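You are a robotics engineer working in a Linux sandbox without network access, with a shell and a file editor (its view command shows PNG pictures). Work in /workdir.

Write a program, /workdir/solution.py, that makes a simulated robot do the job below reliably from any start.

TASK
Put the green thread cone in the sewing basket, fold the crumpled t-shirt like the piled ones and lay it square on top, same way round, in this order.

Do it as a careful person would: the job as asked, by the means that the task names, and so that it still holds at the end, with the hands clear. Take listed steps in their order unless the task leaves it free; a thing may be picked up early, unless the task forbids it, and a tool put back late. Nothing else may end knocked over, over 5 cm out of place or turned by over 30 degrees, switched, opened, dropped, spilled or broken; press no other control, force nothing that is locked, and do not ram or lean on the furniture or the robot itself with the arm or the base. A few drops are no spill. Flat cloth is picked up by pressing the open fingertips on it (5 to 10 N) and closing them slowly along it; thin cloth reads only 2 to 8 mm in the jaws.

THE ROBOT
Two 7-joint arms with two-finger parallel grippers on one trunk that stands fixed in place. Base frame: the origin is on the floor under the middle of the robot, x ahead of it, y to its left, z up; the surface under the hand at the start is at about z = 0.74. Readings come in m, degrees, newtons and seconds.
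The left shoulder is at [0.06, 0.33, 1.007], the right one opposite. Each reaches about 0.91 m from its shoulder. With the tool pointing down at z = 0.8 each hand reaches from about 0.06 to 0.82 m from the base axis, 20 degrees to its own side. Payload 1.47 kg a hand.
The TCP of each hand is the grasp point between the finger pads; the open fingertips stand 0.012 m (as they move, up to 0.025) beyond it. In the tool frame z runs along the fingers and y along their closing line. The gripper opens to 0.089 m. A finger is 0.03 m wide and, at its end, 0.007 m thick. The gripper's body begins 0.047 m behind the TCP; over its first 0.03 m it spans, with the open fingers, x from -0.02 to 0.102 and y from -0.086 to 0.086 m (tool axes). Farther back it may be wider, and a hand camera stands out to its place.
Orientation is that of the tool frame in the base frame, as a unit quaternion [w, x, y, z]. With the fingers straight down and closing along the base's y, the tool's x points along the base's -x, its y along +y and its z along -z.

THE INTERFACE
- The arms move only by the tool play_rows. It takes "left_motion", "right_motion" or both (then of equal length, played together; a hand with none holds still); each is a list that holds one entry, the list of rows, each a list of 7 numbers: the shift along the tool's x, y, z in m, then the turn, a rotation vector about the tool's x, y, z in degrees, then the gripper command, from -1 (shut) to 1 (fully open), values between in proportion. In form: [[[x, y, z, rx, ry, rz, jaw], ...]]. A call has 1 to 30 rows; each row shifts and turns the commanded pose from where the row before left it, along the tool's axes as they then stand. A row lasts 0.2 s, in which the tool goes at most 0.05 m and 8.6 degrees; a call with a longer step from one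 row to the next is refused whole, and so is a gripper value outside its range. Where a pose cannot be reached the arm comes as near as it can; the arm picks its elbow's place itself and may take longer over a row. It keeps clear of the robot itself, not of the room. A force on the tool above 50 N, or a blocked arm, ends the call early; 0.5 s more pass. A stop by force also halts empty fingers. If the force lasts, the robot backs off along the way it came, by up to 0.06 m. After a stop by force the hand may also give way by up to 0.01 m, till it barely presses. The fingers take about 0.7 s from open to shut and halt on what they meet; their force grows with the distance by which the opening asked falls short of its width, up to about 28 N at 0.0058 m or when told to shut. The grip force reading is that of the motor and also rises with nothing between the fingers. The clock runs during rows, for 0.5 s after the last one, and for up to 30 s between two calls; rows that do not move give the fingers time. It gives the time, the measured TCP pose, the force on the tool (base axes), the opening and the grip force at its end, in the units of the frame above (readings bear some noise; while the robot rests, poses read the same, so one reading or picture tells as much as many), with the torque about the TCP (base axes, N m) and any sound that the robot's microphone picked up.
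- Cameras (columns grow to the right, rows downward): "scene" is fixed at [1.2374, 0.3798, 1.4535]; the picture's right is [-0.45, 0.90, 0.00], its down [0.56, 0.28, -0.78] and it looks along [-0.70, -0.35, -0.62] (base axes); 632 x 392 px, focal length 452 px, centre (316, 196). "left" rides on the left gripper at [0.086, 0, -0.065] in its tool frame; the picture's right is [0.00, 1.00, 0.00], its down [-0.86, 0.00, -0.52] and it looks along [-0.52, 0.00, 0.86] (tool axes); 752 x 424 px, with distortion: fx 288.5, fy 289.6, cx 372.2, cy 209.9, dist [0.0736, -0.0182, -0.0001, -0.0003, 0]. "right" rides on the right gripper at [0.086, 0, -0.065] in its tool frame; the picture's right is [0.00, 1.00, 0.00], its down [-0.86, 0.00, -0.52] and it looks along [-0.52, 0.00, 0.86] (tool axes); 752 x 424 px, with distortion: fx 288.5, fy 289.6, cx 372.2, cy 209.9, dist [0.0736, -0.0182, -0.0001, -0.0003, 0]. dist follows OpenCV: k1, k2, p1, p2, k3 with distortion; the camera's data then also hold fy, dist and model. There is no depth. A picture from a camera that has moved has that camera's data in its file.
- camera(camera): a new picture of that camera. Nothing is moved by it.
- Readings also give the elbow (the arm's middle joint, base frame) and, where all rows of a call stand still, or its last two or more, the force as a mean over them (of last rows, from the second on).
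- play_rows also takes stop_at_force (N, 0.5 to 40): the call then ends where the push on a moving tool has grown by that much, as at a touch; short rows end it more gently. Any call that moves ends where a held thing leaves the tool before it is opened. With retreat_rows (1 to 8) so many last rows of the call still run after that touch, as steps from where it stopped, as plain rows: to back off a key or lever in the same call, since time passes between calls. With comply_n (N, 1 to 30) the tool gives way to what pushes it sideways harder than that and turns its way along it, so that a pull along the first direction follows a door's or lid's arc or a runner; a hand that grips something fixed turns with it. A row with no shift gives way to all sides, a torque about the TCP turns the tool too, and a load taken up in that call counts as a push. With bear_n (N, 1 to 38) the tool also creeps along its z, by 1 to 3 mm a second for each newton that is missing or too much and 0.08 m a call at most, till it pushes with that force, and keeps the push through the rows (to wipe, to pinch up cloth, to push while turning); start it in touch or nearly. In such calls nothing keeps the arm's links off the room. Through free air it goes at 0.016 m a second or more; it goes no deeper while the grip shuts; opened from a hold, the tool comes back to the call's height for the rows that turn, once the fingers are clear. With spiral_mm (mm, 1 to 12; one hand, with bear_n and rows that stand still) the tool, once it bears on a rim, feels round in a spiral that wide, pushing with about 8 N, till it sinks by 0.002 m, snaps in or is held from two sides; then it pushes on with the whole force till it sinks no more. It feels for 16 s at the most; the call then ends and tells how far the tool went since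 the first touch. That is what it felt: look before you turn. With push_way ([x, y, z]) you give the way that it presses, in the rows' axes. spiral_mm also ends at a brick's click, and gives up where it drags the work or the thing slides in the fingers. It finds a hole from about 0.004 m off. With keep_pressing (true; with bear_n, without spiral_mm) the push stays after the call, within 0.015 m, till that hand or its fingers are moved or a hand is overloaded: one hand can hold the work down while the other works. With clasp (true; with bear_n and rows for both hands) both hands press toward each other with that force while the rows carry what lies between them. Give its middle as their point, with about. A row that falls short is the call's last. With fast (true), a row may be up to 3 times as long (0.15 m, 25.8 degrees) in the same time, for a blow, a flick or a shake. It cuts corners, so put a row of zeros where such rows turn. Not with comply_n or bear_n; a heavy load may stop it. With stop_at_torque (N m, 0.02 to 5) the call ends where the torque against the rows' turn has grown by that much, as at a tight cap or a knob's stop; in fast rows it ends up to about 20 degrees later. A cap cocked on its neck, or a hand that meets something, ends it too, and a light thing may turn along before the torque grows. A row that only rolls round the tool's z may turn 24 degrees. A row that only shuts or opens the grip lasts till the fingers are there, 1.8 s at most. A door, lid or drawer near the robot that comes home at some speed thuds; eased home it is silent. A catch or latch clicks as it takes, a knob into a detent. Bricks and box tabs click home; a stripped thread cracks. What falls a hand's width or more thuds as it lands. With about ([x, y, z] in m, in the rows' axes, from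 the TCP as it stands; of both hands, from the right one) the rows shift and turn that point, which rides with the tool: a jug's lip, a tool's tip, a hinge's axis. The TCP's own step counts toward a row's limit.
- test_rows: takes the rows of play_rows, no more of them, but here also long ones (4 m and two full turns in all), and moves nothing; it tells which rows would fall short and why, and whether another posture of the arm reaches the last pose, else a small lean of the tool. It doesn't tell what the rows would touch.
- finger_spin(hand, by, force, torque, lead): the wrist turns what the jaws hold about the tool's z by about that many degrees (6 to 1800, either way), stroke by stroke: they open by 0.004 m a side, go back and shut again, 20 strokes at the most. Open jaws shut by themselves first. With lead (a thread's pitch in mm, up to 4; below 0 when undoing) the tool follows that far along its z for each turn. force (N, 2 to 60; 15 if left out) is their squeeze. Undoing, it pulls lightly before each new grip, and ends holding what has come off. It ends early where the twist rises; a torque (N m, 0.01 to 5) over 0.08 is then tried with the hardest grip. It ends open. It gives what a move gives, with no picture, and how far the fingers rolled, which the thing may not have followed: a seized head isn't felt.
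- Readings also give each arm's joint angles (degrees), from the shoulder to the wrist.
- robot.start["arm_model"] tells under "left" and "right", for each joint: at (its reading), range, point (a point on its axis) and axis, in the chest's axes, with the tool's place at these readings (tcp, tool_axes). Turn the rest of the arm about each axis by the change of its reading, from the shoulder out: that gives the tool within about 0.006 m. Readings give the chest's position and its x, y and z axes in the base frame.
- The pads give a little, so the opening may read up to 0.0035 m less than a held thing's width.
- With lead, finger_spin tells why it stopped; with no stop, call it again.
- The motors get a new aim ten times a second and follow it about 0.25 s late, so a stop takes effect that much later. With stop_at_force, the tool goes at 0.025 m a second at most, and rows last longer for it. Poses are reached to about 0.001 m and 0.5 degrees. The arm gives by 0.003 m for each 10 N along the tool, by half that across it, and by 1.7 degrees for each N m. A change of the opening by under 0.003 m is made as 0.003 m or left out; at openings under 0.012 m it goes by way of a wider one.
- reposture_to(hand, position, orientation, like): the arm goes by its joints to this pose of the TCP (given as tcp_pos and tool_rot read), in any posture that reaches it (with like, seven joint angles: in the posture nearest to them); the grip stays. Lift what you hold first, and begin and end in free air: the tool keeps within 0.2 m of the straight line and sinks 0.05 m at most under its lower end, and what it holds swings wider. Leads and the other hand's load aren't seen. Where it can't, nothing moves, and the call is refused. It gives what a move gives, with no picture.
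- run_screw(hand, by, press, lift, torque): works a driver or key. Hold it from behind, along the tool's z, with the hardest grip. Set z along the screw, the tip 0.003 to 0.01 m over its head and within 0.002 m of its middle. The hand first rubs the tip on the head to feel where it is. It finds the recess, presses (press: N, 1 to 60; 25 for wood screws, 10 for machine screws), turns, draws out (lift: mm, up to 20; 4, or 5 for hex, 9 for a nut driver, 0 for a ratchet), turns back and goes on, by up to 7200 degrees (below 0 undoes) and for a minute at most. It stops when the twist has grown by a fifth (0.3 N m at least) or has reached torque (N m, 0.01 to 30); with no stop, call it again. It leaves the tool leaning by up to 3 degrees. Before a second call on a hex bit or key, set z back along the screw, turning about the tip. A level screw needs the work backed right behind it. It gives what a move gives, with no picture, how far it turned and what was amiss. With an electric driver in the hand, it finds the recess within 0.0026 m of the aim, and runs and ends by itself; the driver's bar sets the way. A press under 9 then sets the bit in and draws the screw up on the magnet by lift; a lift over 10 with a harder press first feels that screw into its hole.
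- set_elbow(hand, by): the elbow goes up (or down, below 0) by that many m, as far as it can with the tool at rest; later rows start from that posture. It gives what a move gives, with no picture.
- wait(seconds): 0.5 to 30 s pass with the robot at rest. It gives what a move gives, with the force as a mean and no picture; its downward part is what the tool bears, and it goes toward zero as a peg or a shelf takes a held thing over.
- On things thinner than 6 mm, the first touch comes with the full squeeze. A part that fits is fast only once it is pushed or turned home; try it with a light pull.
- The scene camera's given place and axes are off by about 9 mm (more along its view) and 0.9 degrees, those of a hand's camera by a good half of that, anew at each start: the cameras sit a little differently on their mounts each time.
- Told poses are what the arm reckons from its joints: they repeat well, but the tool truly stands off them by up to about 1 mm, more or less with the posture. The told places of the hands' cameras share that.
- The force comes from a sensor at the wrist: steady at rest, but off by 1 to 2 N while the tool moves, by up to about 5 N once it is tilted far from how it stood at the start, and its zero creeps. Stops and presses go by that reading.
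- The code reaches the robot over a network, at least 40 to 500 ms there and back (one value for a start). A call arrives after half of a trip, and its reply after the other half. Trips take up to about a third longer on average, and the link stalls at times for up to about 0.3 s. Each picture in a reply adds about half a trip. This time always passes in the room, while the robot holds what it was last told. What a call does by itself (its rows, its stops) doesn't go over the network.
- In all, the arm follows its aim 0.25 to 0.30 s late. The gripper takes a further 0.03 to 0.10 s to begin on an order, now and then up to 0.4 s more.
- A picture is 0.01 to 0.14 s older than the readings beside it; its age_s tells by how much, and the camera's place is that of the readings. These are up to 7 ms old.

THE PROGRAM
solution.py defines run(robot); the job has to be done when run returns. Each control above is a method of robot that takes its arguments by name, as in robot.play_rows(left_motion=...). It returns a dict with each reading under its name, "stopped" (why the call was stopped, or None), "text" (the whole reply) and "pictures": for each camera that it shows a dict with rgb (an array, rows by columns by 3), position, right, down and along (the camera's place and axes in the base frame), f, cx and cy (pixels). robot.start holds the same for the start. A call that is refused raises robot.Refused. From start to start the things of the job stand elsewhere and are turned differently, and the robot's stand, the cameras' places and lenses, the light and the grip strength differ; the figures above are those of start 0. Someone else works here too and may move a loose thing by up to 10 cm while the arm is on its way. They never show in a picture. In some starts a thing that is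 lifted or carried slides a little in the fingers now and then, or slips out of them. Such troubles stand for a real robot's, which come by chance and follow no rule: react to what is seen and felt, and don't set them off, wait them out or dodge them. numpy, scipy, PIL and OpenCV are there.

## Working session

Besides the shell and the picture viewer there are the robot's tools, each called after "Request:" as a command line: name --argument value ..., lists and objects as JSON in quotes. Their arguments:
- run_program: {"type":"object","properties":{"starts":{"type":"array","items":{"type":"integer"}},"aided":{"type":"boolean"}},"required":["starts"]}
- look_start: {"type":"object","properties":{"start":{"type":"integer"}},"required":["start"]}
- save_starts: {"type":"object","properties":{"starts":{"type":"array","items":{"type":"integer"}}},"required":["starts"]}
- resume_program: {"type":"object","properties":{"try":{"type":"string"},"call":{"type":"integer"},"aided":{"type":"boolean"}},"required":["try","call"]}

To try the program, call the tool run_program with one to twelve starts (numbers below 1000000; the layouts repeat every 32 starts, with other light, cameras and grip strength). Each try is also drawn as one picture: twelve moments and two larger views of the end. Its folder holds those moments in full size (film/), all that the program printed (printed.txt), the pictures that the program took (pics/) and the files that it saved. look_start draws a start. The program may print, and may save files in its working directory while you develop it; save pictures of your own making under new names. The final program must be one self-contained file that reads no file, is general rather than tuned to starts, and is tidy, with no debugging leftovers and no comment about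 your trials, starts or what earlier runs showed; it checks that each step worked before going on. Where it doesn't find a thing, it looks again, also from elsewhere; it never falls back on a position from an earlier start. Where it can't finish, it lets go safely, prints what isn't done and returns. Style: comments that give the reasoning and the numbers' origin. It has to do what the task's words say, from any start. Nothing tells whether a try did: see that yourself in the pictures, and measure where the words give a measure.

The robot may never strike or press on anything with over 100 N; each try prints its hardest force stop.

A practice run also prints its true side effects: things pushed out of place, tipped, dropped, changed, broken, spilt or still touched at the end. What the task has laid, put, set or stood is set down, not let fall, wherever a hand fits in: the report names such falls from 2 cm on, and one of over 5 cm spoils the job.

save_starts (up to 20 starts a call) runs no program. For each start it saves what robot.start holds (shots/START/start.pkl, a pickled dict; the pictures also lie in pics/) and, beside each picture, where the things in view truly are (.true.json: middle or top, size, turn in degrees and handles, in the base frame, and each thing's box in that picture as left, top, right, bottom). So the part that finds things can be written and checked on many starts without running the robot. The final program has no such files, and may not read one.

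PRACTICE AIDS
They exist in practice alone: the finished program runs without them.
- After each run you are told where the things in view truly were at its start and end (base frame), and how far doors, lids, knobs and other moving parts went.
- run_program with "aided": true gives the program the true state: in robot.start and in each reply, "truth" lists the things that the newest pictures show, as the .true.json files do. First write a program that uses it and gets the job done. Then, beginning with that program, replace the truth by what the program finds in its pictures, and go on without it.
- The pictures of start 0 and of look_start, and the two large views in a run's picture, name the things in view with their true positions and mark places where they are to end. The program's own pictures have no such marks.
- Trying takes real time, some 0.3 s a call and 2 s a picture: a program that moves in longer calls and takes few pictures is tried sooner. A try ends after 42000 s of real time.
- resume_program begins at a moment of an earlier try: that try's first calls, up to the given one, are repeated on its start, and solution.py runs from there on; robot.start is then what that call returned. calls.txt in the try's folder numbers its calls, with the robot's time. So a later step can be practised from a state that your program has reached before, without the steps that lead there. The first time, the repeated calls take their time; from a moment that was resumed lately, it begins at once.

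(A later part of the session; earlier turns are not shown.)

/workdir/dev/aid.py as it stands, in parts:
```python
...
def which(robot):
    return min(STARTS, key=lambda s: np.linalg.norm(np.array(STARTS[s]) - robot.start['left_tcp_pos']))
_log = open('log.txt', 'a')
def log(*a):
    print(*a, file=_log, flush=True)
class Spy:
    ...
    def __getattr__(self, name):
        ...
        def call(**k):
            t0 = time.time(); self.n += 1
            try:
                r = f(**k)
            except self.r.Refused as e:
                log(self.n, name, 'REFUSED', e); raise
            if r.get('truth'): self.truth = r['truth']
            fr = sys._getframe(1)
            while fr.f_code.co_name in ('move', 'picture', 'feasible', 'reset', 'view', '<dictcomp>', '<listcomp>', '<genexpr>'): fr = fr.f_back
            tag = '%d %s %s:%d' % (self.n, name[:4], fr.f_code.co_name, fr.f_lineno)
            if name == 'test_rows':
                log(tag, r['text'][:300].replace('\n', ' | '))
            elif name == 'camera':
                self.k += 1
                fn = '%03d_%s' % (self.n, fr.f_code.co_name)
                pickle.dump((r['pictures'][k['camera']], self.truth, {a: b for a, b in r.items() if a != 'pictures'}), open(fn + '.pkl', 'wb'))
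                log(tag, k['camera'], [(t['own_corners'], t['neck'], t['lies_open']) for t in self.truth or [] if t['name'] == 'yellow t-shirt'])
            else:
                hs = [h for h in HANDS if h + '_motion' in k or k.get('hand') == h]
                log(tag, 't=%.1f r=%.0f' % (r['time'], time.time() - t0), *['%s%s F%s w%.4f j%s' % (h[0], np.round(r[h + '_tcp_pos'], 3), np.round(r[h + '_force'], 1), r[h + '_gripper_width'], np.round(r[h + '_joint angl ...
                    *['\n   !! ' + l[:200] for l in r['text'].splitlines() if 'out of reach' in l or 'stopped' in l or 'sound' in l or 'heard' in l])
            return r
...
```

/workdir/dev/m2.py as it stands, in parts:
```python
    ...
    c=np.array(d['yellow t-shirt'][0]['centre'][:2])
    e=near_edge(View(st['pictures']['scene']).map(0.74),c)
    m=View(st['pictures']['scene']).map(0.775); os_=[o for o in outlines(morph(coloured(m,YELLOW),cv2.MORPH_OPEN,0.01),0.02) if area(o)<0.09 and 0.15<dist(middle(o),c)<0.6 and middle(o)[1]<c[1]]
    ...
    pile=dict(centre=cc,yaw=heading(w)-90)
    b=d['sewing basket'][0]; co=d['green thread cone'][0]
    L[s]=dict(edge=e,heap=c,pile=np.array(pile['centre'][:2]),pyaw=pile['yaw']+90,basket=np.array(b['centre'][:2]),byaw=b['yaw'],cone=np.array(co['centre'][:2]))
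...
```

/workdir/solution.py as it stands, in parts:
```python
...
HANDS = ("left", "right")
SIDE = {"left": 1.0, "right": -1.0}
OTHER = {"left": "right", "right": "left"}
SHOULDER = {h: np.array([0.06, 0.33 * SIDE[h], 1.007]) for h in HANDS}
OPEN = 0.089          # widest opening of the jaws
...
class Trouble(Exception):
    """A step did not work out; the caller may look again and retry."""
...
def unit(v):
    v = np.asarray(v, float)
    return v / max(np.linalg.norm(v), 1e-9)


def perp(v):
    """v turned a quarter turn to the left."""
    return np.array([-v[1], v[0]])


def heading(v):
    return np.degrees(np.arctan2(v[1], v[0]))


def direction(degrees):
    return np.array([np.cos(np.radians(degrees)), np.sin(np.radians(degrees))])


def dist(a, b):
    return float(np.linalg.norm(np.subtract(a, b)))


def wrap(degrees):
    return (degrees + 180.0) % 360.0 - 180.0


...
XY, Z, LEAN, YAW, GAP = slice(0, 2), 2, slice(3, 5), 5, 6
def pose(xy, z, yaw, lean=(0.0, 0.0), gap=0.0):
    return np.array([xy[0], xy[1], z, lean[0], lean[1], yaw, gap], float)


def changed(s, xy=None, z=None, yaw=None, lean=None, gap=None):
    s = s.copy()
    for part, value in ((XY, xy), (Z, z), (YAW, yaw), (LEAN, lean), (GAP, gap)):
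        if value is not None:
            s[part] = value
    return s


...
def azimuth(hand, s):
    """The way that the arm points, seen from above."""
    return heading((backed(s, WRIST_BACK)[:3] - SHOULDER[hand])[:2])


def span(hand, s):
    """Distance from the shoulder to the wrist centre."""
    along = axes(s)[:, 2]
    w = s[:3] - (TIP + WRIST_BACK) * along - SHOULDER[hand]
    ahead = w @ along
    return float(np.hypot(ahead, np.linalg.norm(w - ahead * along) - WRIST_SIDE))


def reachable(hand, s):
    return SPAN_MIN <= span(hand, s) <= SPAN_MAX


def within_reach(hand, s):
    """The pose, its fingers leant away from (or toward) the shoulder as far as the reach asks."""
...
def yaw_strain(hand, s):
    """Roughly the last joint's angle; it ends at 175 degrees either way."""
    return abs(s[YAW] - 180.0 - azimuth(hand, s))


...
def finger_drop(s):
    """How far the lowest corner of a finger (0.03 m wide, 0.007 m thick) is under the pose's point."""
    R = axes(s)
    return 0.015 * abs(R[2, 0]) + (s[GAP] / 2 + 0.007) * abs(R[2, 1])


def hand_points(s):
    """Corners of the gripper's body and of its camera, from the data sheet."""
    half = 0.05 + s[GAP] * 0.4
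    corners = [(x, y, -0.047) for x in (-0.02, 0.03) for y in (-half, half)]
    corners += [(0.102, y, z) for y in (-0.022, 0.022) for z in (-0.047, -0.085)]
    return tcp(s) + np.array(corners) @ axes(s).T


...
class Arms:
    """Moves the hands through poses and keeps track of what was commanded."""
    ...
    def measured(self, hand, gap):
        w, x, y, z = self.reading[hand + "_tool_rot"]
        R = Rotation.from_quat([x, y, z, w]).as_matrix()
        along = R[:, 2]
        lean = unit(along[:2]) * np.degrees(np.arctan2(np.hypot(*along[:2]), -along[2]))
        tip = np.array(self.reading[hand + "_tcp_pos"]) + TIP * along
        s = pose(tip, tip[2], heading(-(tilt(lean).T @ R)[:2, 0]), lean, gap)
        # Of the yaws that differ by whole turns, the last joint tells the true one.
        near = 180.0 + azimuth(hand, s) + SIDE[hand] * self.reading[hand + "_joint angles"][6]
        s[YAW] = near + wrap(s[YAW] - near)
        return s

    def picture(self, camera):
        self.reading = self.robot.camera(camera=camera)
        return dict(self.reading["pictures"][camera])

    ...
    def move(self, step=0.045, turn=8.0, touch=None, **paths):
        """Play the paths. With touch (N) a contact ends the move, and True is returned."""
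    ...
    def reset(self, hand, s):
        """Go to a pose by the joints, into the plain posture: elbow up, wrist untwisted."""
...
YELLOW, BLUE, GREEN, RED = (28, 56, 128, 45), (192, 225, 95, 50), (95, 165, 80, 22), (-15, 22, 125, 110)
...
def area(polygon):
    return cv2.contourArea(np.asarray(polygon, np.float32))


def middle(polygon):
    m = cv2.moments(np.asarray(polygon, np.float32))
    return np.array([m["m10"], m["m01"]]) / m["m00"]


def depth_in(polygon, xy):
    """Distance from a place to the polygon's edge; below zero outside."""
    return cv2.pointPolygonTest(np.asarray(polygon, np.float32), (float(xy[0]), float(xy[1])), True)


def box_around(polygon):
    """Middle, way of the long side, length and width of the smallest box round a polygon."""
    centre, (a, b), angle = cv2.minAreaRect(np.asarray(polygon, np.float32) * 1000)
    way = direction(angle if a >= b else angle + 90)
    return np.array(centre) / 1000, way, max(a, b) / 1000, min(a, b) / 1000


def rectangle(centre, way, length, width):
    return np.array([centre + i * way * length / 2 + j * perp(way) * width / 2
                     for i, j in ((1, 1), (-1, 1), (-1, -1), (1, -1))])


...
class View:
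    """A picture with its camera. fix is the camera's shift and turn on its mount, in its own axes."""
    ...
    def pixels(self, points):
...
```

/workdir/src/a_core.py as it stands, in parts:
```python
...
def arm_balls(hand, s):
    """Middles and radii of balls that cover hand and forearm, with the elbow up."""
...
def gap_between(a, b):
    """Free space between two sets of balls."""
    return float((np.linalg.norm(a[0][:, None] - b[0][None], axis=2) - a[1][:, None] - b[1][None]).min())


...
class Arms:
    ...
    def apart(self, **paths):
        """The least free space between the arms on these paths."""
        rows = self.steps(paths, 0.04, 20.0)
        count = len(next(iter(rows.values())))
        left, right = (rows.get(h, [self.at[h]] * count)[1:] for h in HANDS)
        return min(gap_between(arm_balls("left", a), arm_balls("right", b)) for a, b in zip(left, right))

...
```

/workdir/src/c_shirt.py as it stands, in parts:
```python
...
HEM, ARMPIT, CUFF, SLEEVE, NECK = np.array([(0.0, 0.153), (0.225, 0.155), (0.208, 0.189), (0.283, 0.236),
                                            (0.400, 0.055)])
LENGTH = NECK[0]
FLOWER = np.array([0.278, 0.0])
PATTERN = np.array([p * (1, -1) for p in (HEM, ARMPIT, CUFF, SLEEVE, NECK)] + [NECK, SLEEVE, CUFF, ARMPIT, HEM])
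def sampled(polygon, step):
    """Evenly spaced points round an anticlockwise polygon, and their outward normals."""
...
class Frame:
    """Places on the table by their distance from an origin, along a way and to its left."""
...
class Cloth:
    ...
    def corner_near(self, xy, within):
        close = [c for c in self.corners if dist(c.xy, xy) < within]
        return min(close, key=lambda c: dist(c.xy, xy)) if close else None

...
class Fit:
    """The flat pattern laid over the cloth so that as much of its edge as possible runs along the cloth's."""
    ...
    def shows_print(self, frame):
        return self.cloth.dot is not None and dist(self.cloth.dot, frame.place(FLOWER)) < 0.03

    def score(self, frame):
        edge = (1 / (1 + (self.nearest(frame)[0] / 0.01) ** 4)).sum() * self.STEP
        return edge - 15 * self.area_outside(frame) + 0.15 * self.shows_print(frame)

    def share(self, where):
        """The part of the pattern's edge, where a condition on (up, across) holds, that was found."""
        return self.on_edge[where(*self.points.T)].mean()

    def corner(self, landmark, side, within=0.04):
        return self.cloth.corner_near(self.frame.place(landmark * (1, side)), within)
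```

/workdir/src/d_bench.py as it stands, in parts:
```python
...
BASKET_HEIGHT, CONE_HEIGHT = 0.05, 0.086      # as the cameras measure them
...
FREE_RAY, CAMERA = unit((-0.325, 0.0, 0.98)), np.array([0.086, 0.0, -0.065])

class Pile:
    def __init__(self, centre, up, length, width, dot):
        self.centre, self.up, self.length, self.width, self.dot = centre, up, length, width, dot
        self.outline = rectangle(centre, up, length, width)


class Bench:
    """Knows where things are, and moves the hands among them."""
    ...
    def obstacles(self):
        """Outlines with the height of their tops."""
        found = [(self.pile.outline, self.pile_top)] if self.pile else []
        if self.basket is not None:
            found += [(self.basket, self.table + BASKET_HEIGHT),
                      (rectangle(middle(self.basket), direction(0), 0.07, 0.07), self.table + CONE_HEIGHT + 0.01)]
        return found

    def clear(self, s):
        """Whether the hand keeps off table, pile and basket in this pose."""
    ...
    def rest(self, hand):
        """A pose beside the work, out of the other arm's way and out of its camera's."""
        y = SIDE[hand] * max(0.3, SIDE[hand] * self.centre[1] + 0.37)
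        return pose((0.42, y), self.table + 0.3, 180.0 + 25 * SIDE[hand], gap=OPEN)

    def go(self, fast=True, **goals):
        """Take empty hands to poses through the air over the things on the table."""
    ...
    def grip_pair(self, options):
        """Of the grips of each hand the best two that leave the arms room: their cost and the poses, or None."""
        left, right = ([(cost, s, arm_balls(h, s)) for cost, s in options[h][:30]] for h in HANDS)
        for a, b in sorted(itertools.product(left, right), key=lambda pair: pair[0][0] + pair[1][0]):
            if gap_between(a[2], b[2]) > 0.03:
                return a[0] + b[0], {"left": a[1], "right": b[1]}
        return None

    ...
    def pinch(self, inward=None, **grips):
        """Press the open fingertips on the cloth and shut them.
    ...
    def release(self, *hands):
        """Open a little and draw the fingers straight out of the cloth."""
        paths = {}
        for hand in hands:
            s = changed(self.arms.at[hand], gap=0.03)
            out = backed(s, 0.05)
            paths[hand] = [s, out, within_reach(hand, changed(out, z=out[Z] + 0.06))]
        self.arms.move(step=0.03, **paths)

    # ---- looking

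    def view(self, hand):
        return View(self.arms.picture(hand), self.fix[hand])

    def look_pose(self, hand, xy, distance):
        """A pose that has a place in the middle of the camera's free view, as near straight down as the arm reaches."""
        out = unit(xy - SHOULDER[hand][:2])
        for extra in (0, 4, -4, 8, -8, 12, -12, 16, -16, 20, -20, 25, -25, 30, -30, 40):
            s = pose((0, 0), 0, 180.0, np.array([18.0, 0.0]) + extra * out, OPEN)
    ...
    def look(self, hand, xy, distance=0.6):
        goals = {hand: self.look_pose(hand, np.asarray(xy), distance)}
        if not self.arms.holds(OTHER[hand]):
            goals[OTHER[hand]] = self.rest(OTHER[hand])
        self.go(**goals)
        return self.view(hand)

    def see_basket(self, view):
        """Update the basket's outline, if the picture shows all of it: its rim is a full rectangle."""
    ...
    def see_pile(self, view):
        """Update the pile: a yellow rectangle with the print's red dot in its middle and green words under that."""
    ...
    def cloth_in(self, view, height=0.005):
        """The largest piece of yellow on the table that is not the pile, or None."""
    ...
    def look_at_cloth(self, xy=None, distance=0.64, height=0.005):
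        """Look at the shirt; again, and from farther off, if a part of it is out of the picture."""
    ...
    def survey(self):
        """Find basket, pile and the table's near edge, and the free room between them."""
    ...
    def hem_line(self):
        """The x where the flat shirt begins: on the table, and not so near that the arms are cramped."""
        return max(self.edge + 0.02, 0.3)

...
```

```bash
cd /workdir && cat > src/e_cone.py <<'EOF'


# ------------------------------------------------------------------ the cone

class ConeJob:
    def __init__(self, bench):
        self.bench, self.arms = bench, bench.arms

    def see(self, view):
        """Place of the cone in a picture, and its way if it looks long from there; or None."""
        bench, z = self.bench, self.bench.table + 0.035
        for blob in sorted(view.blobs(GREEN, 40), key=len, reverse=True):
            places = view.places(blob, z)
            centre, way, length, width = box_around(places)
            # Seen from above it is 0.048 m across, from the side 0.07 m long; walls and lettering are neither.
            if 0.025 < width < 0.075 and length < 0.17 and bench.edge - 0.03 < centre[0] < bench.edge + 0.7:
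                return places.mean(0), way if length > 1.35 * width else None
        return None

    def find(self):
        """Search the table, then look straight down on the cone: only a lying one looks long from there."""
        bench = self.bench
        for shift in ((-0.08, -0.1), (0.0, 0.3), (0.0, -0.4), (0.2, 0.0), (-0.2, 0.0)):
            place = bench.centre + shift
            found = self.see(bench.look(nearer_hand(place), place, 0.66))
            for _ in range(3):
                if found is None:
                    break
                place = found[0]
                found = self.see(bench.look(nearer_hand(place), place, 0.36))
                if found and dist(found[0], place) < 0.025:
                    return found
        raise Trouble("the thread cone is not to be seen")

    def grips(self, hand, xy, way):
        """Grips round the middle of a standing cone or across a lying one, with the fingers clear of the shirt."""
        bench = self.bench
        if way is not None:
            options = bench.grips(hand, xy, perp(way), 0.075, bench.table + 0.004, slack=0)
        else:
            options = bench.grips(hand, xy, perp(xy - SHOULDER[hand][:2]), 0.075, bench.table + 0.022, slack=90)

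        def on_shirt(s):
            return self.shirt is not None and max(depth_in(self.shirt.outline, p) for p in hand_points(s)[:4]) > -0.005

        return sorted((s for _, s in options if np.linalg.norm(s[LEAN]) <= 30), key=on_shirt)

    def setting_down(self, hand, grip, xy, goal):
        """The grip carried from xy to a goal. It may turn about the vertical only, so the cone stays upright."""
        options = []
        for turn in range(-120, 121, 15):
            frame = Frame(goal, turn)
            s = changed(grip, xy=frame.place(grip[XY] - xy), yaw=grip[YAW] + turn, lean=frame.turned(grip[LEAN]))
            if all(reachable(hand, changed(s, z=s[Z] + lift)) for lift in (0.0, 0.09)) and yaw_strain(hand, s) < 140:
                options.append(s)
        return min(options, key=lambda s: yaw_strain(hand, s), default=None)

    def plan(self, xy, way):
        """Hand, grip and goal: the basket if one hand reaches both, else a free place that both hands reach."""
        bench = self.bench
        goals = [middle(bench.basket)]
        between = [np.array([x, y]) for x in np.arange(bench.edge + 0.06, 0.62, 0.02) for y in np.arange(-0.2, 0.3, 0.02)]
        things = [outline for outline, _ in bench.obstacles()] + ([self.shirt.outline] if self.shirt else [])
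        between = [p for p in between if max(depth_in(outline, p) for outline in things) < -0.055]
        goals += sorted(between, key=lambda p: max(dist(p, SHOULDER[h][:2]) for h in HANDS))[:5]
        for goal in goals:
            for hand in HANDS:
                for grip in self.grips(hand, xy, way)[:6]:
                    high = changed(grip, z=grip[Z] + 0.09)
                    if reachable(hand, high) and self.setting_down(hand, grip, xy, goal) is not None:
                        return hand, grip, goal
        raise Trouble("the thread cone is out of reach")

    def carry(self, xy, way):
        bench, arms = self.bench, self.arms
        hand, grip, goal = self.plan(xy, way)
        into_basket = depth_in(bench.basket, goal) > 0
        # 0.09 m takes the fingertips over the cone, and the cone's foot over the heap and the basket's rim.
        above = changed(grip, z=grip[Z] + 0.09)
        bench.go(**{hand: above, OTHER[hand]: bench.rest(OTHER[hand])})
        found = self.see(bench.view(hand))
        if found is None or dist(found[0], xy) > 0.022:
            raise Trouble("the thread cone has moved")
        arms.move(step=0.03, **{hand: [changed(grip, z=grip[Z] + 0.07)]})
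        if arms.move(touch=8.0, **{hand: [grip]}):
            raise Trouble("the fingers met something on their way down")
        arms.move(**{hand: [changed(grip, gap=0.0)]})
        if arms.width(hand) < 0.015:
            raise Trouble("the hand missed the thread cone")
        down = self.setting_down(hand, changed(grip, gap=0.0), xy, goal)
        arms.move(step=0.03, **{hand: [changed(above, gap=0.0), changed(down, z=above[Z])]})
        if into_basket:
            self.follow_basket(hand, down)
            down = changed(down, xy=arms.at[hand][XY])
        if arms.width(hand) < 0.015:
            raise Trouble("the thread cone slipped out of the fingers")
        arms.move(step=0.02, **{hand: [changed(down, z=down[Z] + 0.03)]})
        arms.move(touch=3.0, **{hand: [changed(down, z=down[Z] - 0.012)]})
        loose = changed(arms.at[hand], gap=arms.width(hand) + 0.025)
        arms.move(step=0.03, **{hand: [loose] * 3 + [changed(loose, z=above[Z] + 0.01)]})

    def follow_basket(self, hand, down):
        """From above the basket: see that it is still there, and go after it if it isn't."""
        bench, was = self.bench, middle(self.bench.basket)
        view = bench.view(hand)
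        blobs = view.blobs(BLUE, 300)
        if blobs:
            seen = box_around(view.places(np.vstack(blobs), bench.table + BASKET_HEIGHT))[0]
            # The fingers hide its near part, which shifts what is seen of it by up to 0.03 m.
            if dist(seen, was) > 0.035:
                bench.basket = bench.basket + seen - was
                self.arms.move(step=0.03, **{hand: [changed(self.arms.at[hand], xy=down[XY] + seen - was)]})

    def run(self):
        bench = self.bench
        self.shirt = bench.look_at_cloth(height=0.02)
        for _ in range(8):
            try:
                xy, way = self.find()
                if depth_in(bench.basket, xy) > -0.1:
                    bench.see_basket(bench.look("left", middle(bench.basket), 0.5))
                if depth_in(bench.basket, xy) > 0.015:
                    return
                self.carry(xy, way)
            except Trouble:
                bench.let_go()
        raise Trouble("the thread cone is not in the basket")
EOF
cat > src/f_spread.py <<'EOF'


# ------------------------------------------------------- spreading the shirt

FIRST_HAND, TAILS = "right", 1


class Hold:
    """Two corners to lift the shirt by, and how far it hangs under them."""

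    def __init__(self, kind, corners, drop, widest, left_first=None):
        self.kind, self.corners, self.drop, self.widest = kind, corners, drop, widest
        self.left_first = left_first      # whether the first corner is meant for the left hand; None: either


class Spreader:
    """Brings the shirt to lie flat and face down, its hem toward the robot."""

    def __init__(self, bench):
        self.bench, self.arms = bench, bench.arms

    def corner_grips(self, hand, corner, way, slack=60):
        return self.bench.grips(hand, corner.xy + 0.022 * corner.inward, way, 0.04, slack=slack)

    def take_corner(self, hand, corners):
        """Pinch the first of these corners that the hand can get at."""
        other = arm_balls(OTHER[hand], self.arms.at[OTHER[hand]])
        for corner in corners:
            for _, grip in self.corner_grips(hand, corner, direction(0), slack=90):
                if gap_between(arm_balls(hand, grip), other) > 0.03:
                    return self.bench.pinch(**{hand: grip})
        raise Trouble("no corner of the shirt is within reach")

    def shake_out(self, cloth):
        """Hung from one point, the shirt ends below in a true corner: trail that on the table and take it."""
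        bench, arms, hand = self.bench, self.arms, FIRST_HAND
        bench.go(**{h: bench.rest(h) for h in HANDS})
        self.take_corner(hand, sorted(cloth.corners, key=lambda c: c.share))
        x, y = np.clip(bench.edge + 0.18, 0.45, 0.58), bench.centre[1]
        for turn in range(TAILS):
            side, other = SIDE[hand], OTHER[hand]
            if turn:
                bench.release(other)
                bench.go(**{other: bench.rest(other)})
            yaw = 180.0 + 75 * side
            # The shirt is 0.48 m at its longest.
            path = [changed(arms.at[hand], z=bench.table + 0.15),
                    pose((x, y - 0.1 * side), bench.table + 0.51, yaw, (20, -25 * side)),
                    pose((x, y + 0.22 * side), bench.table + 0.17, yaw, (10, -15 * side))]
            arms.move(**{hand: [within_reach(hand, s) for s in path]})
            tail = bench.cloth_in(bench.look(other, (x, y - 0.12 * side), 0.42))
            if tail is None:
                raise Trouble("the shirt's tail is not to be seen")
            self.take_corner(other, sorted(tail.corners, key=lambda c: side * c.xy[1] + 0.1 * c.share)[:2])
            hand = other
        self.lay(0.33, 0.48)

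    def holds(self, cloth, fit):
        """Ways to lift the shirt, the most promising first."""
        found = []
        if fit.score(fit.frame) > 0.58:
            face_up = fit.face_up()
            # Laid face down with its hem near, the shirt has its left side (+1) in the left hand.
            left_first = None if face_up is None else not face_up
            for kind, mark, drop in (("hem", HEM, LENGTH), ("sleeves", SLEEVE, SLEEVE[0] + 0.02)):
                found.append(Hold(kind, [fit.corner(mark, 1), fit.corner(mark, -1)], drop, 2 * mark[1], left_first))
            found += [Hold("side", [fit.corner(HEM, side), fit.corner(SLEEVE, side)], 0.42, 0.33) for side in (1, -1)]
        pairs = [pair for pair in itertools.combinations(cloth.corners, 2) if dist(pair[0].xy, pair[1].xy) > 0.27]
        pairs.sort(key=lambda pair: 0.3 * (pair[0].share + pair[1].share) - dist(pair[0].xy, pair[1].xy))
        found += [Hold("corners", pair, 0.33, 0.48) for pair in pairs]
        return [hold for hold in found if None not in hold.corners]

    def grips_for(self, left, right):
        way = perp(left.xy - right.xy)
        if unit(left.xy - right.xy)[1] < -0.25:      # the arms would cross
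            return None
        return self.bench.grip_pair({"left": self.corner_grips("left", left, way),
                                     "right": self.corner_grips("right", right, way)})

    def take(self, hold):
        """Pinch both corners. Returns whether each is in the hand that it is meant for; None if out of reach."""
        options = []
        for first in (True, False):
            pair = self.grips_for(*(hold.corners if first else hold.corners[::-1]))
            if pair:
                options.append((hold.left_first not in (None, first), pair[0], pair[1]))
        if not options:
            return None
        swapped, _, grips = min(options, key=lambda option: option[:2])
        self.bench.pinch(**grips)
        return not swapped

    def poses(self, xy, height, half, yaws, lean, angle=0.0):
        """Both hands either side of a point."""
        across = direction(angle + 90)
        found = {}
        for hand in HANDS:
            out = SIDE[hand] * across
            s = within_reach(hand, pose(xy + half * out, self.bench.table + height, yaws[hand] + angle,
                                        lean * direction(angle) - (12 if half < 0.13 else 3) * out))
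            plain = 180.0 + azimuth(hand, s)
            s[YAW] = np.clip(s[YAW], plain - 140, plain + 140)
            while not self.bench.clear(s):
                s[Z] += 0.005
            found[hand] = s
        return found

    def through(self, *stations, **options):
        return self.arms.move(**{hand: [poses[hand] for poses in stations] for hand in HANDS}, **options)

    def lift(self):
        """Raise both hands off the table; returns half their distance and their yaws for a square lay."""
        at = self.arms.at
        line = at["left"][:3] - at["right"][:3]
        yaws = {hand: at[hand][YAW] + wrap(90.0 - heading(line)) for hand in HANDS}
        top = max(self.bench.table + 0.14, *(at[hand][Z] for hand in HANDS))
        self.through({hand: within_reach(hand, changed(at[hand], xy=at[hand][XY] - 0.04 * SIDE[hand] * line[:2], z=top))
                      for hand in HANDS}, step=0.035)
        return max(0.46 * np.linalg.norm(line), 0.09), yaws

    def lay(self, drop, widest):
        """Hang the shirt between the hands, draw it taut, and trail it on to the table toward the robot."""
        bench, arms = self.bench, self.arms
        half, yaws = self.lift()
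        near, y = bench.hem_line() + 0.02, bench.centre[1]
        for far in np.arange(near + drop + 0.01, near, -0.02):
            high = self.poses(np.array([far, y]), drop + 0.02, half, yaws, 15)
            if all(np.linalg.norm(s[LEAN]) < 58 for s in high.values()):
                break
        between = (arms.at["left"][XY] + arms.at["right"][XY]) / 2
        self.through(self.poses((between + 2 * np.array([far, y])) / 3, drop, half, yaws, 15), high)
        # Slack cloth pulls with under 1 N; taut, the force rises at once.
        self.through({h: changed(s, xy=(far, y + SIDE[h] * max(widest / 2, half))) for h, s in high.items()},
                     step=0.005, touch=2.5)
        if not all(arms.holds(hand) for hand in HANDS):
            raise Trouble("the shirt slipped out of a hand")
        half = dist(arms.at["left"][XY], arms.at["right"][XY]) / 2 - 0.004
        self.through(*(self.poses(np.array([near + k * (far - near), y]), height, half, yaws, 25)
                       for k, height in ((0.55, 0.55 * drop), (0.08, 0.045), (0.0, 0.018))), step=0.035)
        bench.release(*HANDS)

    def change_hands(self):
        """Turn the shirt about: put the hem down pointing at the robot, and take each corner with the other hand."""
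        bench = self.bench
        half, yaws = self.lift()
        side = -1.0 if bench.centre[1] > 0 else 1.0      # the hem goes to the side nearer to the robot's middle
        end = np.array([bench.hem_line() + 0.03 + half, bench.centre[1] + 0.1 * side])
        start = end - (0, 0.2 * side)
        angle = -80.0 * side
        self.through(self.poses(start, 0.3, half, yaws, 0, angle / 2), self.poses(start, 0.28, half, yaws, 0, angle),
                     self.poses(end, 0.02, half, yaws, 0, angle))
        put = {hand: self.arms.at[hand][XY].copy() for hand in HANDS}
        bench.release(*HANDS)
        cloth = bench.look_at_cloth()
        corners = [cloth.corner_near(put[hand], 0.06) for hand in ("right", "left")]
        if None in corners or not self.take(Hold("hem", corners, LENGTH, 2 * HEM[1], True)):
            raise Trouble("the hem could not be taken the other way round")

    def is_flat(self, fit):
        return (fit.face_up() is False and fit.matched > 1.05 and fit.outside < 0.002 and abs(wrap(fit.frame.angle)) < 25
                and all(fit.corner(mark, side) for mark in (HEM, SLEEVE) for side in (1, -1)))

    def run(self):
        bench = self.bench
        for _ in range(10):
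            try:
                cloth = bench.look_at_cloth()
                fit = Fit(cloth)
                if self.is_flat(fit):
                    return fit
                for hold in self.holds(cloth, fit):
                    as_meant = self.take(hold)
                    if as_meant is not None:
                        if hold.kind == "hem" and not as_meant:
                            self.change_hands()
                        self.lay(hold.drop, hold.widest)
                        break
                else:
                    self.shake_out(cloth)
            except Trouble:
                bench.let_go()
        raise Trouble("the shirt could not be spread out")
EOF
cat > src/g_fold.py <<'EOF'


# --------------------------------------------------------- folding and piling

SIDE_MODE, FIXED, END_LEAN, SCOOP, BITE = "sleeve", True, 25, 45, 0.035


class Folder:
    def __init__(self, bench, fit):
        self.bench, self.arms, self.fit, self.frame = bench, bench.arms, fit, fit.frame

    def fold_over(self, inward, crease, height, **points):
        """Pinch the cloth's edge at points and carry them over a crease (a place on it) to their mirror images."""
        bench, arms, gap = self.bench, self.arms, 0.04
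        options = {h: bench.grips(h, p - inward * (gap / 2 if FIXED else 0.008), inward, gap, slack=30) for h, p in points.items()}
        if len(points) == 2:
            grips = (bench.grip_pair(options) or (0, None))[1]
        else:
            grips = {h: o[0][1] for h, o in options.items() if o}
            bench.go(**{OTHER[h]: bench.rest(OTHER[h]) for h in points})
        if not grips:
            raise Trouble("an edge of the shirt is out of reach")
        bench.pinch(inward={h: inward for h in grips} if FIXED else None, **grips)
        paths = {}
        for hand, point in points.items():
            s, radius = arms.at[hand], (crease - point) @ inward
            paths[hand] = []
            for k in np.linspace(0, 1, 7)[1:]:
                xy = s[XY] + inward * radius * (1 - np.cos(np.pi * k))
                z = s[Z] + 0.8 * radius * np.sin(np.pi * k) + height * k
                paths[hand].append(within_reach(hand, changed(s, xy=xy, z=z, lean=s[LEAN] - END_LEAN * k * inward)))
        if arms.apart(**paths) < 0.0:
            raise Trouble("the arms would meet")
        arms.move(step=0.025, **paths)
        bench.release(*grips)

    def fold_side(self, side):
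        frame, bench = self.frame, self.bench
        inward, crease = -side * frame.left, frame.place((0, side * bench.pile.width / 2))
        hem = self.fit.corner(HEM, side).xy + 0.027 * inward + 0.018 * frame.up
        sleeve = self.fit.corner(SLEEVE, side).xy + 0.027 * inward - 0.008 * frame.up
        own = "left" if side > 0 else "right"
        if SIDE_MODE == "both":
            near = own if abs(bench.centre[1]) < 0.1 or side * bench.centre[1] < 0 else OTHER[own]
            self.fold_over(inward, crease, 0.015, **{near: hem, OTHER[near]: sleeve})
        else:
            for point, height in ((sleeve, 0.018), (hem, 0.012))[::1 if SIDE_MODE == "sleeve" else -1]:
                self.fold_over(inward, crease, height, **{own: point})
                bench.look_at_cloth(frame.place((0.2, 0)), 0.55)

    def fold_across(self):
        frame, bench = self.frame, self.bench
        crease = frame.place((LENGTH - bench.pile.length, 0))
        self.fold_over(frame.up, crease, 0.022, **{h: frame.place((0.03, SIDE[h] * 0.062)) for h in HANDS})

    def pile_up(self):
        bench, arms, up = self.bench, self.arms, self.frame.up
        bench.see_pile(bench.look("right", bench.pile.centre, 0.45))
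        cloth = bench.look_at_cloth(self.frame.place((0.28, 0)), 0.45, 0.012)
        local = self.frame.local(cloth.outline)
        across = np.mean(np.percentile(local[:, 1], [3, 97]))
        end = self.frame.place((np.percentile(local[:, 0], 3), across))
        pile = bench.pile

        def scoop(low_finger, z, way, yaw, lean, gap):
            """The pose that has the tip of the lower finger's pad at a place."""
            s = pose(low_finger, z + 0.001, yaw, lean * way, gap)
            s[XY] += way * gap / 2 * np.cos(np.radians(lean))
            s[Z] += finger_drop(s)
            return s

        yaw = 270.0 + heading(up)
        if SCOOP:
            bench.go(right=changed(scoop(end - 0.02 * up, bench.table + 0.02, up, yaw, SCOOP, 0.06)), left=bench.rest("left"))
            arms.move(step=0.015, right=[scoop(end - 0.02 * up, bench.table, up, yaw, SCOOP, 0.06)]
                      + [scoop(end + (BITE - 0.01) * up, bench.table, up, yaw, SCOOP, gap) for gap in (0.06, 0.045, 0.03, 0.018, 0.008)])
            arms.move(right=[changed(arms.at["right"], gap=0.0)])
        else:
            bench.pinch(inward={"right": up}, right=pose(end + (BITE - 0.0275) * up, bench.table + 0.003, yaw, gap=0.055))
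        bench.view("right")
        if not arms.holds("right"):
            raise Trouble("the hand missed the folded shirt")
        s, length, top = arms.at["right"], pile.length - BITE + 0.01, bench.pile_top
        near = pile.centre - pile.up * (pile.length / 2 - BITE + 0.01)
        turned = 90.0 + heading(pile.up)
        hang = top + length + 0.02
        path = [changed(s, xy=s[XY] + 0.03 * up, z=s[Z] + 0.07), changed(s, xy=s[XY] + 0.11 * up, z=s[Z] + 0.19, lean=(0, 0)),
                changed(s, xy=s[XY] + 0.13 * up, z=hang, lean=(0, 0)),
                pose((s[XY] + 0.13 * up + pile.centre) / 2, hang, turned)]
        final = max(SCOOP, 30)
        path += [pose(near + pile.up * (length + 0.015), hang, turned, 10 * pile.up)]
        arms.move(step=0.035, right=[within_reach("right", p) for p in path])
        arms.picture("scene")
        last = scoop(near - pile.up * 0.015 * np.cos(np.radians(final)), top, pile.up, turned, final, 0.03)
        path = [pose(near + pile.up * (0.5 * length + 0.02), top + 0.5 * length + 0.01, turned, 0.7 * final * pile.up),
                pose(near + pile.up * 0.025, last[Z] + 0.012, turned, final * pile.up), changed(last, gap=0.0)]
        arms.move(step=0.025, right=[within_reach("right", p) for p in path])
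        arms.picture("scene")
        out = changed(last, xy=last[XY] - 0.05 * pile.up, z=last[Z] + (0.005 if SCOOP else 0.04))
        arms.move(step=0.02, right=[last, last, last, out, changed(out, z=out[Z] + 0.08)])
        bench.look("right", pile.centre, 0.45)

    def run(self):
        for side in (1, -1):
            self.fold_side(side)
        self.bench.look_at_cloth(self.frame.place((0.2, 0)), 0.55)
        self.fold_across()
        self.pile_up()


def run(robot):
    bench = Bench(robot)
    try:
        bench.survey()
        ConeJob(bench).run()
        Folder(bench, Spreader(bench).run()).run()
    except Trouble as trouble:
        print("Not done:", trouble)
    bench.let_go()
EOF
python3 - <<'EOF'
s=open('/workdir/src/d_bench.py').read()
s=s.replace('''    # ---- looking
''','''    def let_go(self):
        """After a mishap: put down what the hands hold, and take them to their resting places."""
        arms = self.arms
        for hand in HANDS:
            try:
                if arms.holds(hand):
                    s = arms.at[hand]
                    xy = np.clip(s[XY], self.centre - (0.1, 0.1), self.centre + (0.02, 0.1))
                    if s[Z] > self.table + 0.06:
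                        arms.move(**{hand: [within_reach(hand, changed(s, xy=xy, z=self.table + 0.13, lean=(0, 0)))]})
                        arms.move(touch=5.0, **{hand: [changed(arms.at[hand], z=self.table + 0.02)]})
                s = changed(arms.at[hand], gap=max(arms.width(hand) + 0.02, 0.03))
                s[GAP] = min(s[GAP], OPEN)
                arms.move(**{hand: [s, s, within_reach(hand, changed(s, z=max(s[Z], self.table + 0.15)))]})
                arms.reset(hand, self.rest(hand))
            except (Trouble, arms.robot.Refused):
                continue

    # ---- looking
''')
s=s.replace('''class Pile:''','''def nearer_hand(xy):
    return "left" if xy[1] > 0.1 else "right"


class Pile:''')
open('/workdir/src/d_bench.py','w').write(s)
s=open('/workdir/src/c_shirt.py').read()
s=s.replace('''    def corner(self, landmark''','''    def face_up(self):
        """Whether the front is on top; None if the chest is not spread out enough to tell."""
        if self.shows_print(self.frame):
            return True
        if self.cloth.dot is None and self.share(lambda up, across: up > SLEEVE[0]) > 0.4:
            return False
        return None

    def corner(self, landmark''')
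open('/workdir/src/c_shirt.py','w').write(s)
s=open('/workdir/dev/aid.py').read()
s=s.replace("while fr.f_code.co_name in ('move', 'picture', 'feasible', 'reset', 'view', '<dictcomp>', '<listcomp>', '<genexpr>'): fr = fr.f_back",
"while fr.f_code.co_name in ('move', 'picture', 'feasible', 'reset', 'view', 'go', 'look', 'through', 'look_at_cloth', '<dictcomp>', '<listcomp>', '<genexpr>'): fr = fr.f_back")
s=s.replace("log(tag, r['text'][:300].replace('\\n', ' | '))","'short' in r['text'] and log(tag, r['text'][:300].replace('\\n', ' | '))")
s=s.replace("{a: b for a, b in r.items() if a != 'pictures'}), open","{a: b for a, b in r.items() if a != 'pictures'}, state()), open")
s+='''
BENCH = []
def state():
    if not BENCH: return None
    d = {k: v for k, v in BENCH[0].__dict__.items() if k != 'arms'}
    if d['pile']: d['pile'] = dict(d['pile'].__dict__)
    d['at'] = dict(BENCH[0].arms.at)
    return d
def _trouble(self, *a):
    Exception.__init__(self, *a); f = sys._getframe(1)
    log('   TROUBLE', *a, f.f_code.co_name, f.f_back.f_code.co_name, f.f_back.f_back.f_code.co_name)
Trouble.__init__ = _trouble
def _wrap(cls, name, after):
    f = getattr(cls, name)
    def g(self, *a, **k):
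        r = f(self, *a, **k); after(self, r, *a, **k); return r
    setattr(cls, name, g)
_wrap(Bench, '__init__', lambda s, r, *a: BENCH.append(s))
_wrap(Bench, 'survey', lambda s, r: log('   SURVEY', {k: (np.round(v, 4).tolist() if not isinstance(v, dict) else {a: np.round(b, 4).tolist() for a, b in v.items()}) for k, v in state().items() if k != 'at'}))
_wrap(Fit, '__init__', lambda s, r, c: log('   FIT score %.2f matched %.2f out %.4f area %.3f angle %.0f face_up %s' % (s.score(s.frame), s.matched, s.outside, area(c.outline), wrap(s.frame.angle), s.face_up()), s.frame.origin.round(3)))
_wrap(Spreader, 'take', lambda s, r, h: log('   TAKE', h.kind, r, [c.xy.round(3) for c in h.corners]))
_run = run
def run(robot):
    n = which(robot); globals().update(VARIANTS.get(n, {})); log('start', n, VARIANTS.get(n))
    _run(Spy(robot))
'''
open('/workdir/dev/aid.py','w').write(s)
EOF
cat > dev/variants.py <<'EOF'

def _v(first, tails, mode, fixed, lean, scoop, bite):
    return dict(FIRST_HAND=first, TAILS=tails, SIDE_MODE=mode, FIXED=fixed, END_LEAN=lean, SCOOP=scoop, BITE=bite)
VARIANTS = {1: _v('right', 1, 'sleeve', True, 25, 45, 0.035), 7: _v('left', 1, 'hem', True, 25, 0, 0.035), 10: _v('right', 2, 'both', True, 0, 55, 0.04),
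            17: _v('left', 2, 'both', True, 15, 30, 0.035), 4: _v('right', 1, 'sleeve', False, 0, 55, 0.04), 27: _v('left', 1, 'sleeve', True, 0, 45, 0.045),
            16: _v('right', 2, 'hem', False, 25, 30, 0.03), 5: _v('left', 2, 'both', False, 0, 45, 0.035), 22: _v('right', 1, 'sleeve', True, 25, 0, 0.045),
            26: _v('left', 1, 'sleeve', True, 25, 45, 0.035), 0: _v('right', 2, 'sleeve', True, 25, 55, 0.035), 21: _v('left', 2, 'hem', True, 25, 45, 0.035)}
EOF
cat > dev/build.sh <<'EOF'
cd /workdir && cat src/[a-g]_*.py dev/aid.py dev/variants.py $1 > solution.py
EOF
cat > dev/mock.py <<'EOF'
# crude stand-in for the robot: flat painted world, scripted shirt states
import sys,pickle,os,numpy as np,cv2
os.makedirs('/tmp/mock',exist_ok=True)
src=open('/workdir/solution.py').read(); os.chdir('/tmp/mock'); open('log.txt','w')
G={'__name__':'s'}; exec(compile(src,'solution.py','exec'),G); globals().update({k:v for k,v in G.items() if k[0]!='_'})
n=int(sys.argv[1]); st=pickle.load(open(f'/workdir/shots/{n}/start.pkl','rb')); Lay=pickle.load(open('/workdir/dev/layouts.pkl','rb'))[n]
script=sys.argv[2].split(',') if len(sys.argv)>2 else ['diag','sleeves','flatup','inline','flat']
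class Mock:
    class Refused(Exception): pass
    def __init__(s):
        s.start=st; s.p={h:np.array(st[h+'_tcp_pos'],float) for h in HANDS}; s.R={h:Rotation.from_quat(np.roll(st[h+'_tool_rot'],-1)).as_matrix() for h in HANDS}
        s.w={h:0.089 for h in HANDS}; s.t=0; s.cone=Lay['cone'].copy(); s.has=None; s.shape='heap'; s.k=0; s.shut={h:False for h in HANDS}; s.maxspan=0; s.mingap=1
    def reply(s,**k):
        d=dict(time=s.t,stopped=None,text='',pictures={})
        for h in HANDS:
            d.update({h+'_tcp_pos':s.p[h].tolist(),h+'_tool_rot':np.roll(Rotation.from_matrix(s.R[h]).as_quat(),1).tolist(),h+'_force':[0,0,0],h+'_gripper_width':max(s.w[h],0.04 if s.has==h else 0.003),h+'_joint angles':[0]*7})
        d.update(k); return d
    def test_rows(s,**k): return dict(text='every row is in reach')
    def reposture_to(s,hand,position,orientation,like):
        s.p[hand]=np.array(position); s.R[hand]=Rotation.from_quat(np.roll(orientation,-1)).as_matrix(); s.t+=3; return s.reply()
    def play_rows(s,stop_at_force=None,**k):
        both=all(s.shut.values())
        for key,rows in k.items():
            h=key[:-7]; assert 1<=len(rows[0])<=30
            for r in rows[0]:
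                assert np.linalg.norm(r[:3])<=0.05 and np.linalg.norm(r[3:6])<=8.6,r
                s.p[h]=s.p[h]+s.R[h]@r[:3]; s.R[h]=s.R[h]@Rotation.from_rotvec(np.radians(r[3:6])).as_matrix(); s.w[h]=(r[6]+1)/2*0.089
                q=Arms.measured(type('A',(),dict(reading=s.reply()))(),h,s.w[h]); sp=span(h,q)
                if sp>0.645 or sp<0.17: print('span',h,round(sp,3),q.round(2),sys._getframe(3).f_code.co_name)
                if hand_points(q)[:,2].min()<0.738 and not stop_at_force: print('table',h,q.round(3),sys._getframe(3).f_code.co_name)
                if s.w[h]<1e-6 and not s.shut[h]:
                    s.shut[h]=True
                    if dist(s.p[h][:2],s.cone)<0.03: s.has=h
                if s.w[h]>0.01 and s.shut[h]:
                    s.shut[h]=False
                    if s.has==h: s.has=None; s.cone=s.p[h][:2].copy()
        s.t+=0.2*len(rows[0])+0.6
        if both and not any(s.shut.values()) and s.k<len(script): s.shape=script[s.k]; s.k+=1; s.put={h:s.p[h][:2].copy() for h in HANDS}
        return s.reply()
    def camera(s,camera):
        if camera=='scene': return s.reply(pictures={'scene':st['pictures']['scene']})
        b=G['BENCH'][0]; Y=(205,150,35); pic=dict(st['pictures'][camera]); R=s.R[camera]
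        pic.update(position=s.p[camera]+R@CAMERA,right=R@[0,1,0],down=R@unit([-.86,0,-.52]),along=R@unit([-.52,0,.86]))
        v=View(pic); im=np.full((424,752,3),90,np.uint8)
        def poly(P,z,c):
            P=sampled(np.array(P),0.01)[0]; px=v.pixels(np.c_[P,np.full(len(P),z)]); px=px[px[:,0]>-999]
            if len(px)>2: cv2.fillPoly(im,[np.round(px*8).astype(np.int32)],c,shift=3)
        def disc(c,r): return [c+r*direction(a) for a in range(0,360,20)]
        e=Lay['edge']; im[:]=(210,200,180); poly([(e-0.4,-1),(e,-1),(e,1),(e-0.4,1)],0.74,(90,90,90))
        poly(rectangle(Lay['basket'],direction(Lay['byaw']),.14,.18),0.79,(30,110,190)); u=direction(np.clip(Lay['pyaw'],-35,35))
        poly(rectangle(Lay['pile'],u,.225,.185),0.782,Y); poly(disc(Lay['pile']-0.015*u,0.012),0.782,(220,60,40)); poly(rectangle(Lay['pile']-0.075*u,u,0.01,0.08),0.782,(150,140,50))
        f=Frame((b.hem_line(),b.centre[1]),0); hold=[h for h in HANDS if s.shut[h] and s.has!=h]
        if hold and s.shape=='heap':
            p=s.p[hold[0]][:2]; poly(rectangle(p-(0,0.17*SIDE[hold[0]]),direction(90),0.34,0.06),0.745,Y)
        elif s.shape=='heap': poly(rectangle(Lay['heap'],direction(20),0.19,0.17),0.745,Y)
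        elif s.shape=='diag':
            g=Frame(f.origin+(0.08,-0.15),55); poly(g.place([p for p in PATTERN if not (p[0]==0 and p[1]>0)]),0.745,Y); poly(disc(g.place(FLOWER),0.012),0.745,(220,60,40))
        elif s.shape=='sleeves': poly(Frame(f.origin+(0.3,0),180).place([p for p in PATTERN if p[0]<0.39]),0.745,Y)
        elif s.shape=='inline':
            a,c=s.put['left'],s.put['right']; d=np.array([0,np.sign(b.centre[1]-a[1])*0.2]); poly([a,c,(a+c)/2+d],0.745,Y)
        else:
            poly(f.place(PATTERN),0.745,Y)
            if s.shape=='flatup': poly(disc(f.place(FLOWER),0.012),0.745,(220,60,40))
        if not s.has: poly(disc(s.cone,0.022),0.775,(20,90,40))
        pic['rgb']=im; return s.reply(pictures={camera:pic})
m=Mock(); G['run'](m); print(n,'time %.0f'%m.t,'calls',len(open('log.txt').readlines()),[l.strip()[:90] for l in open('log.txt') if 'TROUBLE' in l or 'TAKE' in l][:12] if len(sys.argv)>3 else [l.strip()[8:90] for l in open('log.txt') if 'TROUBLE' in l][:4])
EOF
sed -i "s/b=d\['sewing basket'\]\[0\]; co=d\['green thread cone'\]\[0\]/b=d.get('sewing basket',[dict(centre=list(c+[0,0.4]),yaw=0)])[0]; co=d.get('green thread cone',[dict(centre=list(c+[-.2,-.2]))])[0]/" dev/m2.py && python3 dev/m2.py | tail -3; sh dev/build.sh && time python3 dev/mock.py 1 diag,sleeves,flatup,inline,flat v
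```

```text
29 e0.29 heap [0.63 0.17] pile [ 0.65 -0.27] -11 bask [0.63 0.57] cone [ 0.43 -0.17] free 0.64 y0 0.17 rL 0.63 rR 1.07 cam [0.82 0.69 1.68]
30 e0.29 heap [0.55 0.1 ] pile [ 0.55 -0.28] 0 bask [0.6  0.54] cone [ 0.44 -0.08] free 0.65 y0 0.14 rL 0.56 rR 1.02 cam [ 0.81 -0.31  1.6 ]
31 e0.28 heap [0.59 0.1 ] pile [ 0.64 -0.27] 6 bask [0.6  0.54] cone [ 0.43 -0.02] free 0.60 y0 0.14 rL 0.50 rR 1.02 cam [1.18 0.71 1.88]
span right 0.168 [ 3.6000e-01 -4.6000e-01  8.0000e-01  4.1100e+01  1.8320e+01  1.1402e+02
  3.0000e-02] pile_up
span right 0.166 [ 3.4000e-01 -4.7000e-01  8.0000e-01  4.1100e+01  1.8320e+01  1.1402e+02
  3.0000e-02] pile_up
span right 0.166 [ 3.4000e-01 -4.7000e-01  8.2000e-01  4.1100e+01  1.8320e+01  1.1402e+02
  3.0000e-02] pile_up
span right 0.168 [ 3.4000e-01 -4.7000e-01  8.4000e-01  4.1100e+01  1.8320e+01  1.1402e+02
  3.0000e-02] pile_up
1 time 298 calls 173 ['TAKE sleeves False [array([0.349, 0.221]), array([ 0.732, -0.042])]', 'TAKE hem True [array([ 0.598, -0.139]), array([0.592, 0.162])]', 'TAKE hem False [array([0.302, 0.161]), array([ 0.304, -0.141])]', 'TAKE hem True [array([ 0.586, -0.11 ]), array([ 0.325, -0.066])]']
real	0m3.356s
user	0m3.403s
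sys	0m0.323s
```

```bash
cd /workdir && python3 - <<'EOF'
s=open('src/d_bench.py').read()
s=s.replace("return max(self.edge + 0.02, 0.3)","return max(self.edge + 0.02, 0.34)")
open('src/d_bench.py','w').write(s)
s=open('src/g_fold.py').read()
s=s.replace('''            bench.go(right=changed(scoop(end - 0.02 * up, bench.table + 0.02, up, yaw, SCOOP, 0.06)), left=bench.rest("left"))
            arms.move(step=0.015, right=[scoop(end - 0.02 * up, bench.table, up, yaw, SCOOP, 0.06)]
                      + [scoop(end + (BITE - 0.01) * up, bench.table, up, yaw, SCOOP, gap) for gap in (0.06, 0.045, 0.03, 0.018, 0.008)])
''','''            lean = next(l for l in range(SCOOP, -30, -5) if span("right", scoop(end - 0.02 * up, bench.table, up, yaw, l, 0.06)) > 0.19)
            bench.go(right=changed(scoop(end - 0.02 * up, bench.table + 0.03, up, yaw, lean, 0.06)), left=bench.rest("left"))
            arms.move(step=0.015, right=[scoop(end - 0.02 * up, bench.table, up, yaw, lean, 0.06)]
                      + [scoop(end + (BITE - 0.01) * up, bench.table, up, yaw, lean, gap) for gap in (0.06, 0.045, 0.03, 0.018, 0.008)])
''')
s=s.replace('''        final = max(SCOOP, 30)
''','''        final = next(l for l in range(45, -45, -5) if span("right", pose(near - 0.03 * pile.up, top + 0.02, turned, l * pile.up)) > 0.19)
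''')
s=s.replace('''        last = scoop(near - pile.up * 0.015 * np.cos(np.radians(final)), top, pile.up, turned, final, 0.03)
''','''        last = pose(near, top + 0.018, turned, final * pile.up, 0.03)
''')
s=s.replace('''        arms.move(step=0.025, right=[within_reach("right", p) for p in path])
        arms.picture("scene")
        out = changed(last, xy=last[XY] - 0.05 * pile.up, z=last[Z] + (0.005 if SCOOP else 0.04))
''','''        arms.move(step=0.025, right=[within_reach("right", path[0])] + path[1:])
        arms.picture("scene")
        out = changed(last, xy=last[XY] - 0.03 * pile.up, z=last[Z] + 0.03)
''')
s=s.replace("right=[last, last, last, out, changed(out, z=out[Z] + 0.08)])","right=[last, last, last, out, within_reach(\"right\", changed(out, z=out[Z] + 0.08))])")
open('src/g_fold.py','w').write(s)
EOF
sh dev/build.sh; for n in $(seq 0 31); do python3 dev/mock.py $n 2>&1 | tail -3 | cut -c1-330; done
```

```text
0 time 325 calls 183 []
1 time 298 calls 173 []
2 time 335 calls 191 ['no way for the left and the right hand go pinch take']
Not done: the thread cone is not in the basket
3 time 207 calls 129 ['no way for the left and the right hand go carry run', 'no way for the left and the right hand go carry run', 'no way for the left and the right hand go carry run', 'no way for the left and the right hand go carry run']
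4 time 328 calls 190 ['no way for the left and the right hand go pinch take']
Not done: an edge of the shirt is out of reach
5 time 220 calls 132 ['an edge of the shirt is out of reach fold_over fold_side run']
6 time 334 calls 190 ['no way for the left and the right hand go pinch take']
7 time 299 calls 173 []
8 time 330 calls 190 ['no way for the left and the right hand go pinch take']
9 time 297 calls 173 []
10 time 297 calls 163 []
11 time 330 calls 190 ['no way for the left and the right hand go pinch take']
12 time 331 calls 190 ['no way for the left and the right hand go pinch take']
13 time 300 calls 173 []
14 time 304 calls 173 []
15 time 298 calls 173 []
16 time 313 calls 181 []
Not done: the thread cone is not in the basket
17 time 205 calls 129 ['no way for the left and the right hand go carry run', 'no way for the left and the right hand go carry run', 'no way for the left and the right hand go carry run', 'no way for the left and the right hand go carry run']
18 time 334 calls 192 ['no way for the left and the right hand go pinch take']
19 time 334 calls 190 ['no way for the left and the right hand go pinch take']
20 time 331 calls 190 ['no way for the left and the right hand go pinch take']
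21 time 391 calls 220 ['no way for the left and the right hand go pinch take']
22 time 335 calls 190 ['no way for the left and the right hand go pinch take']
23 time 332 calls 190 ['no way for the left and the right hand go pinch take']
24 time 306 calls 175 []
25 time 334 calls 190 ['no way for the left and the right hand go pinch take']
Not done: the shirt could not be spread out
26 time 338 calls 233 ["a place is out of the right arm's reach within_reach poses lay", "a place is out of the right arm's reach within_reach poses lay", "a place is out of the right arm's reach within_reach poses lay", "a place is out of the right arm's reach within_reach poses lay"]
27 time 333 calls 190 ['no way for the left and the right hand go pinch take']
28 time 301 calls 173 []
Not done: the thread cone is not in the basket
29 time 209 calls 129 ['no way for the left and the right hand go carry run', 'no way for the left and the right hand go carry run', 'no way for the left and the right hand go carry run', 'no way for the left and the right hand go carry run']
30 time 332 calls 190 ['no way for the left and the right hand go pinch take']
span left 0.646 [ 6.7000e-01  2.0000e-01  8.1000e-01 -2.1090e+01 -1.0930e+01  2.7006e+02
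  3.0000e-02] release
31 time 336 calls 191 ['no way for the left and the right hand go pinch take']
```

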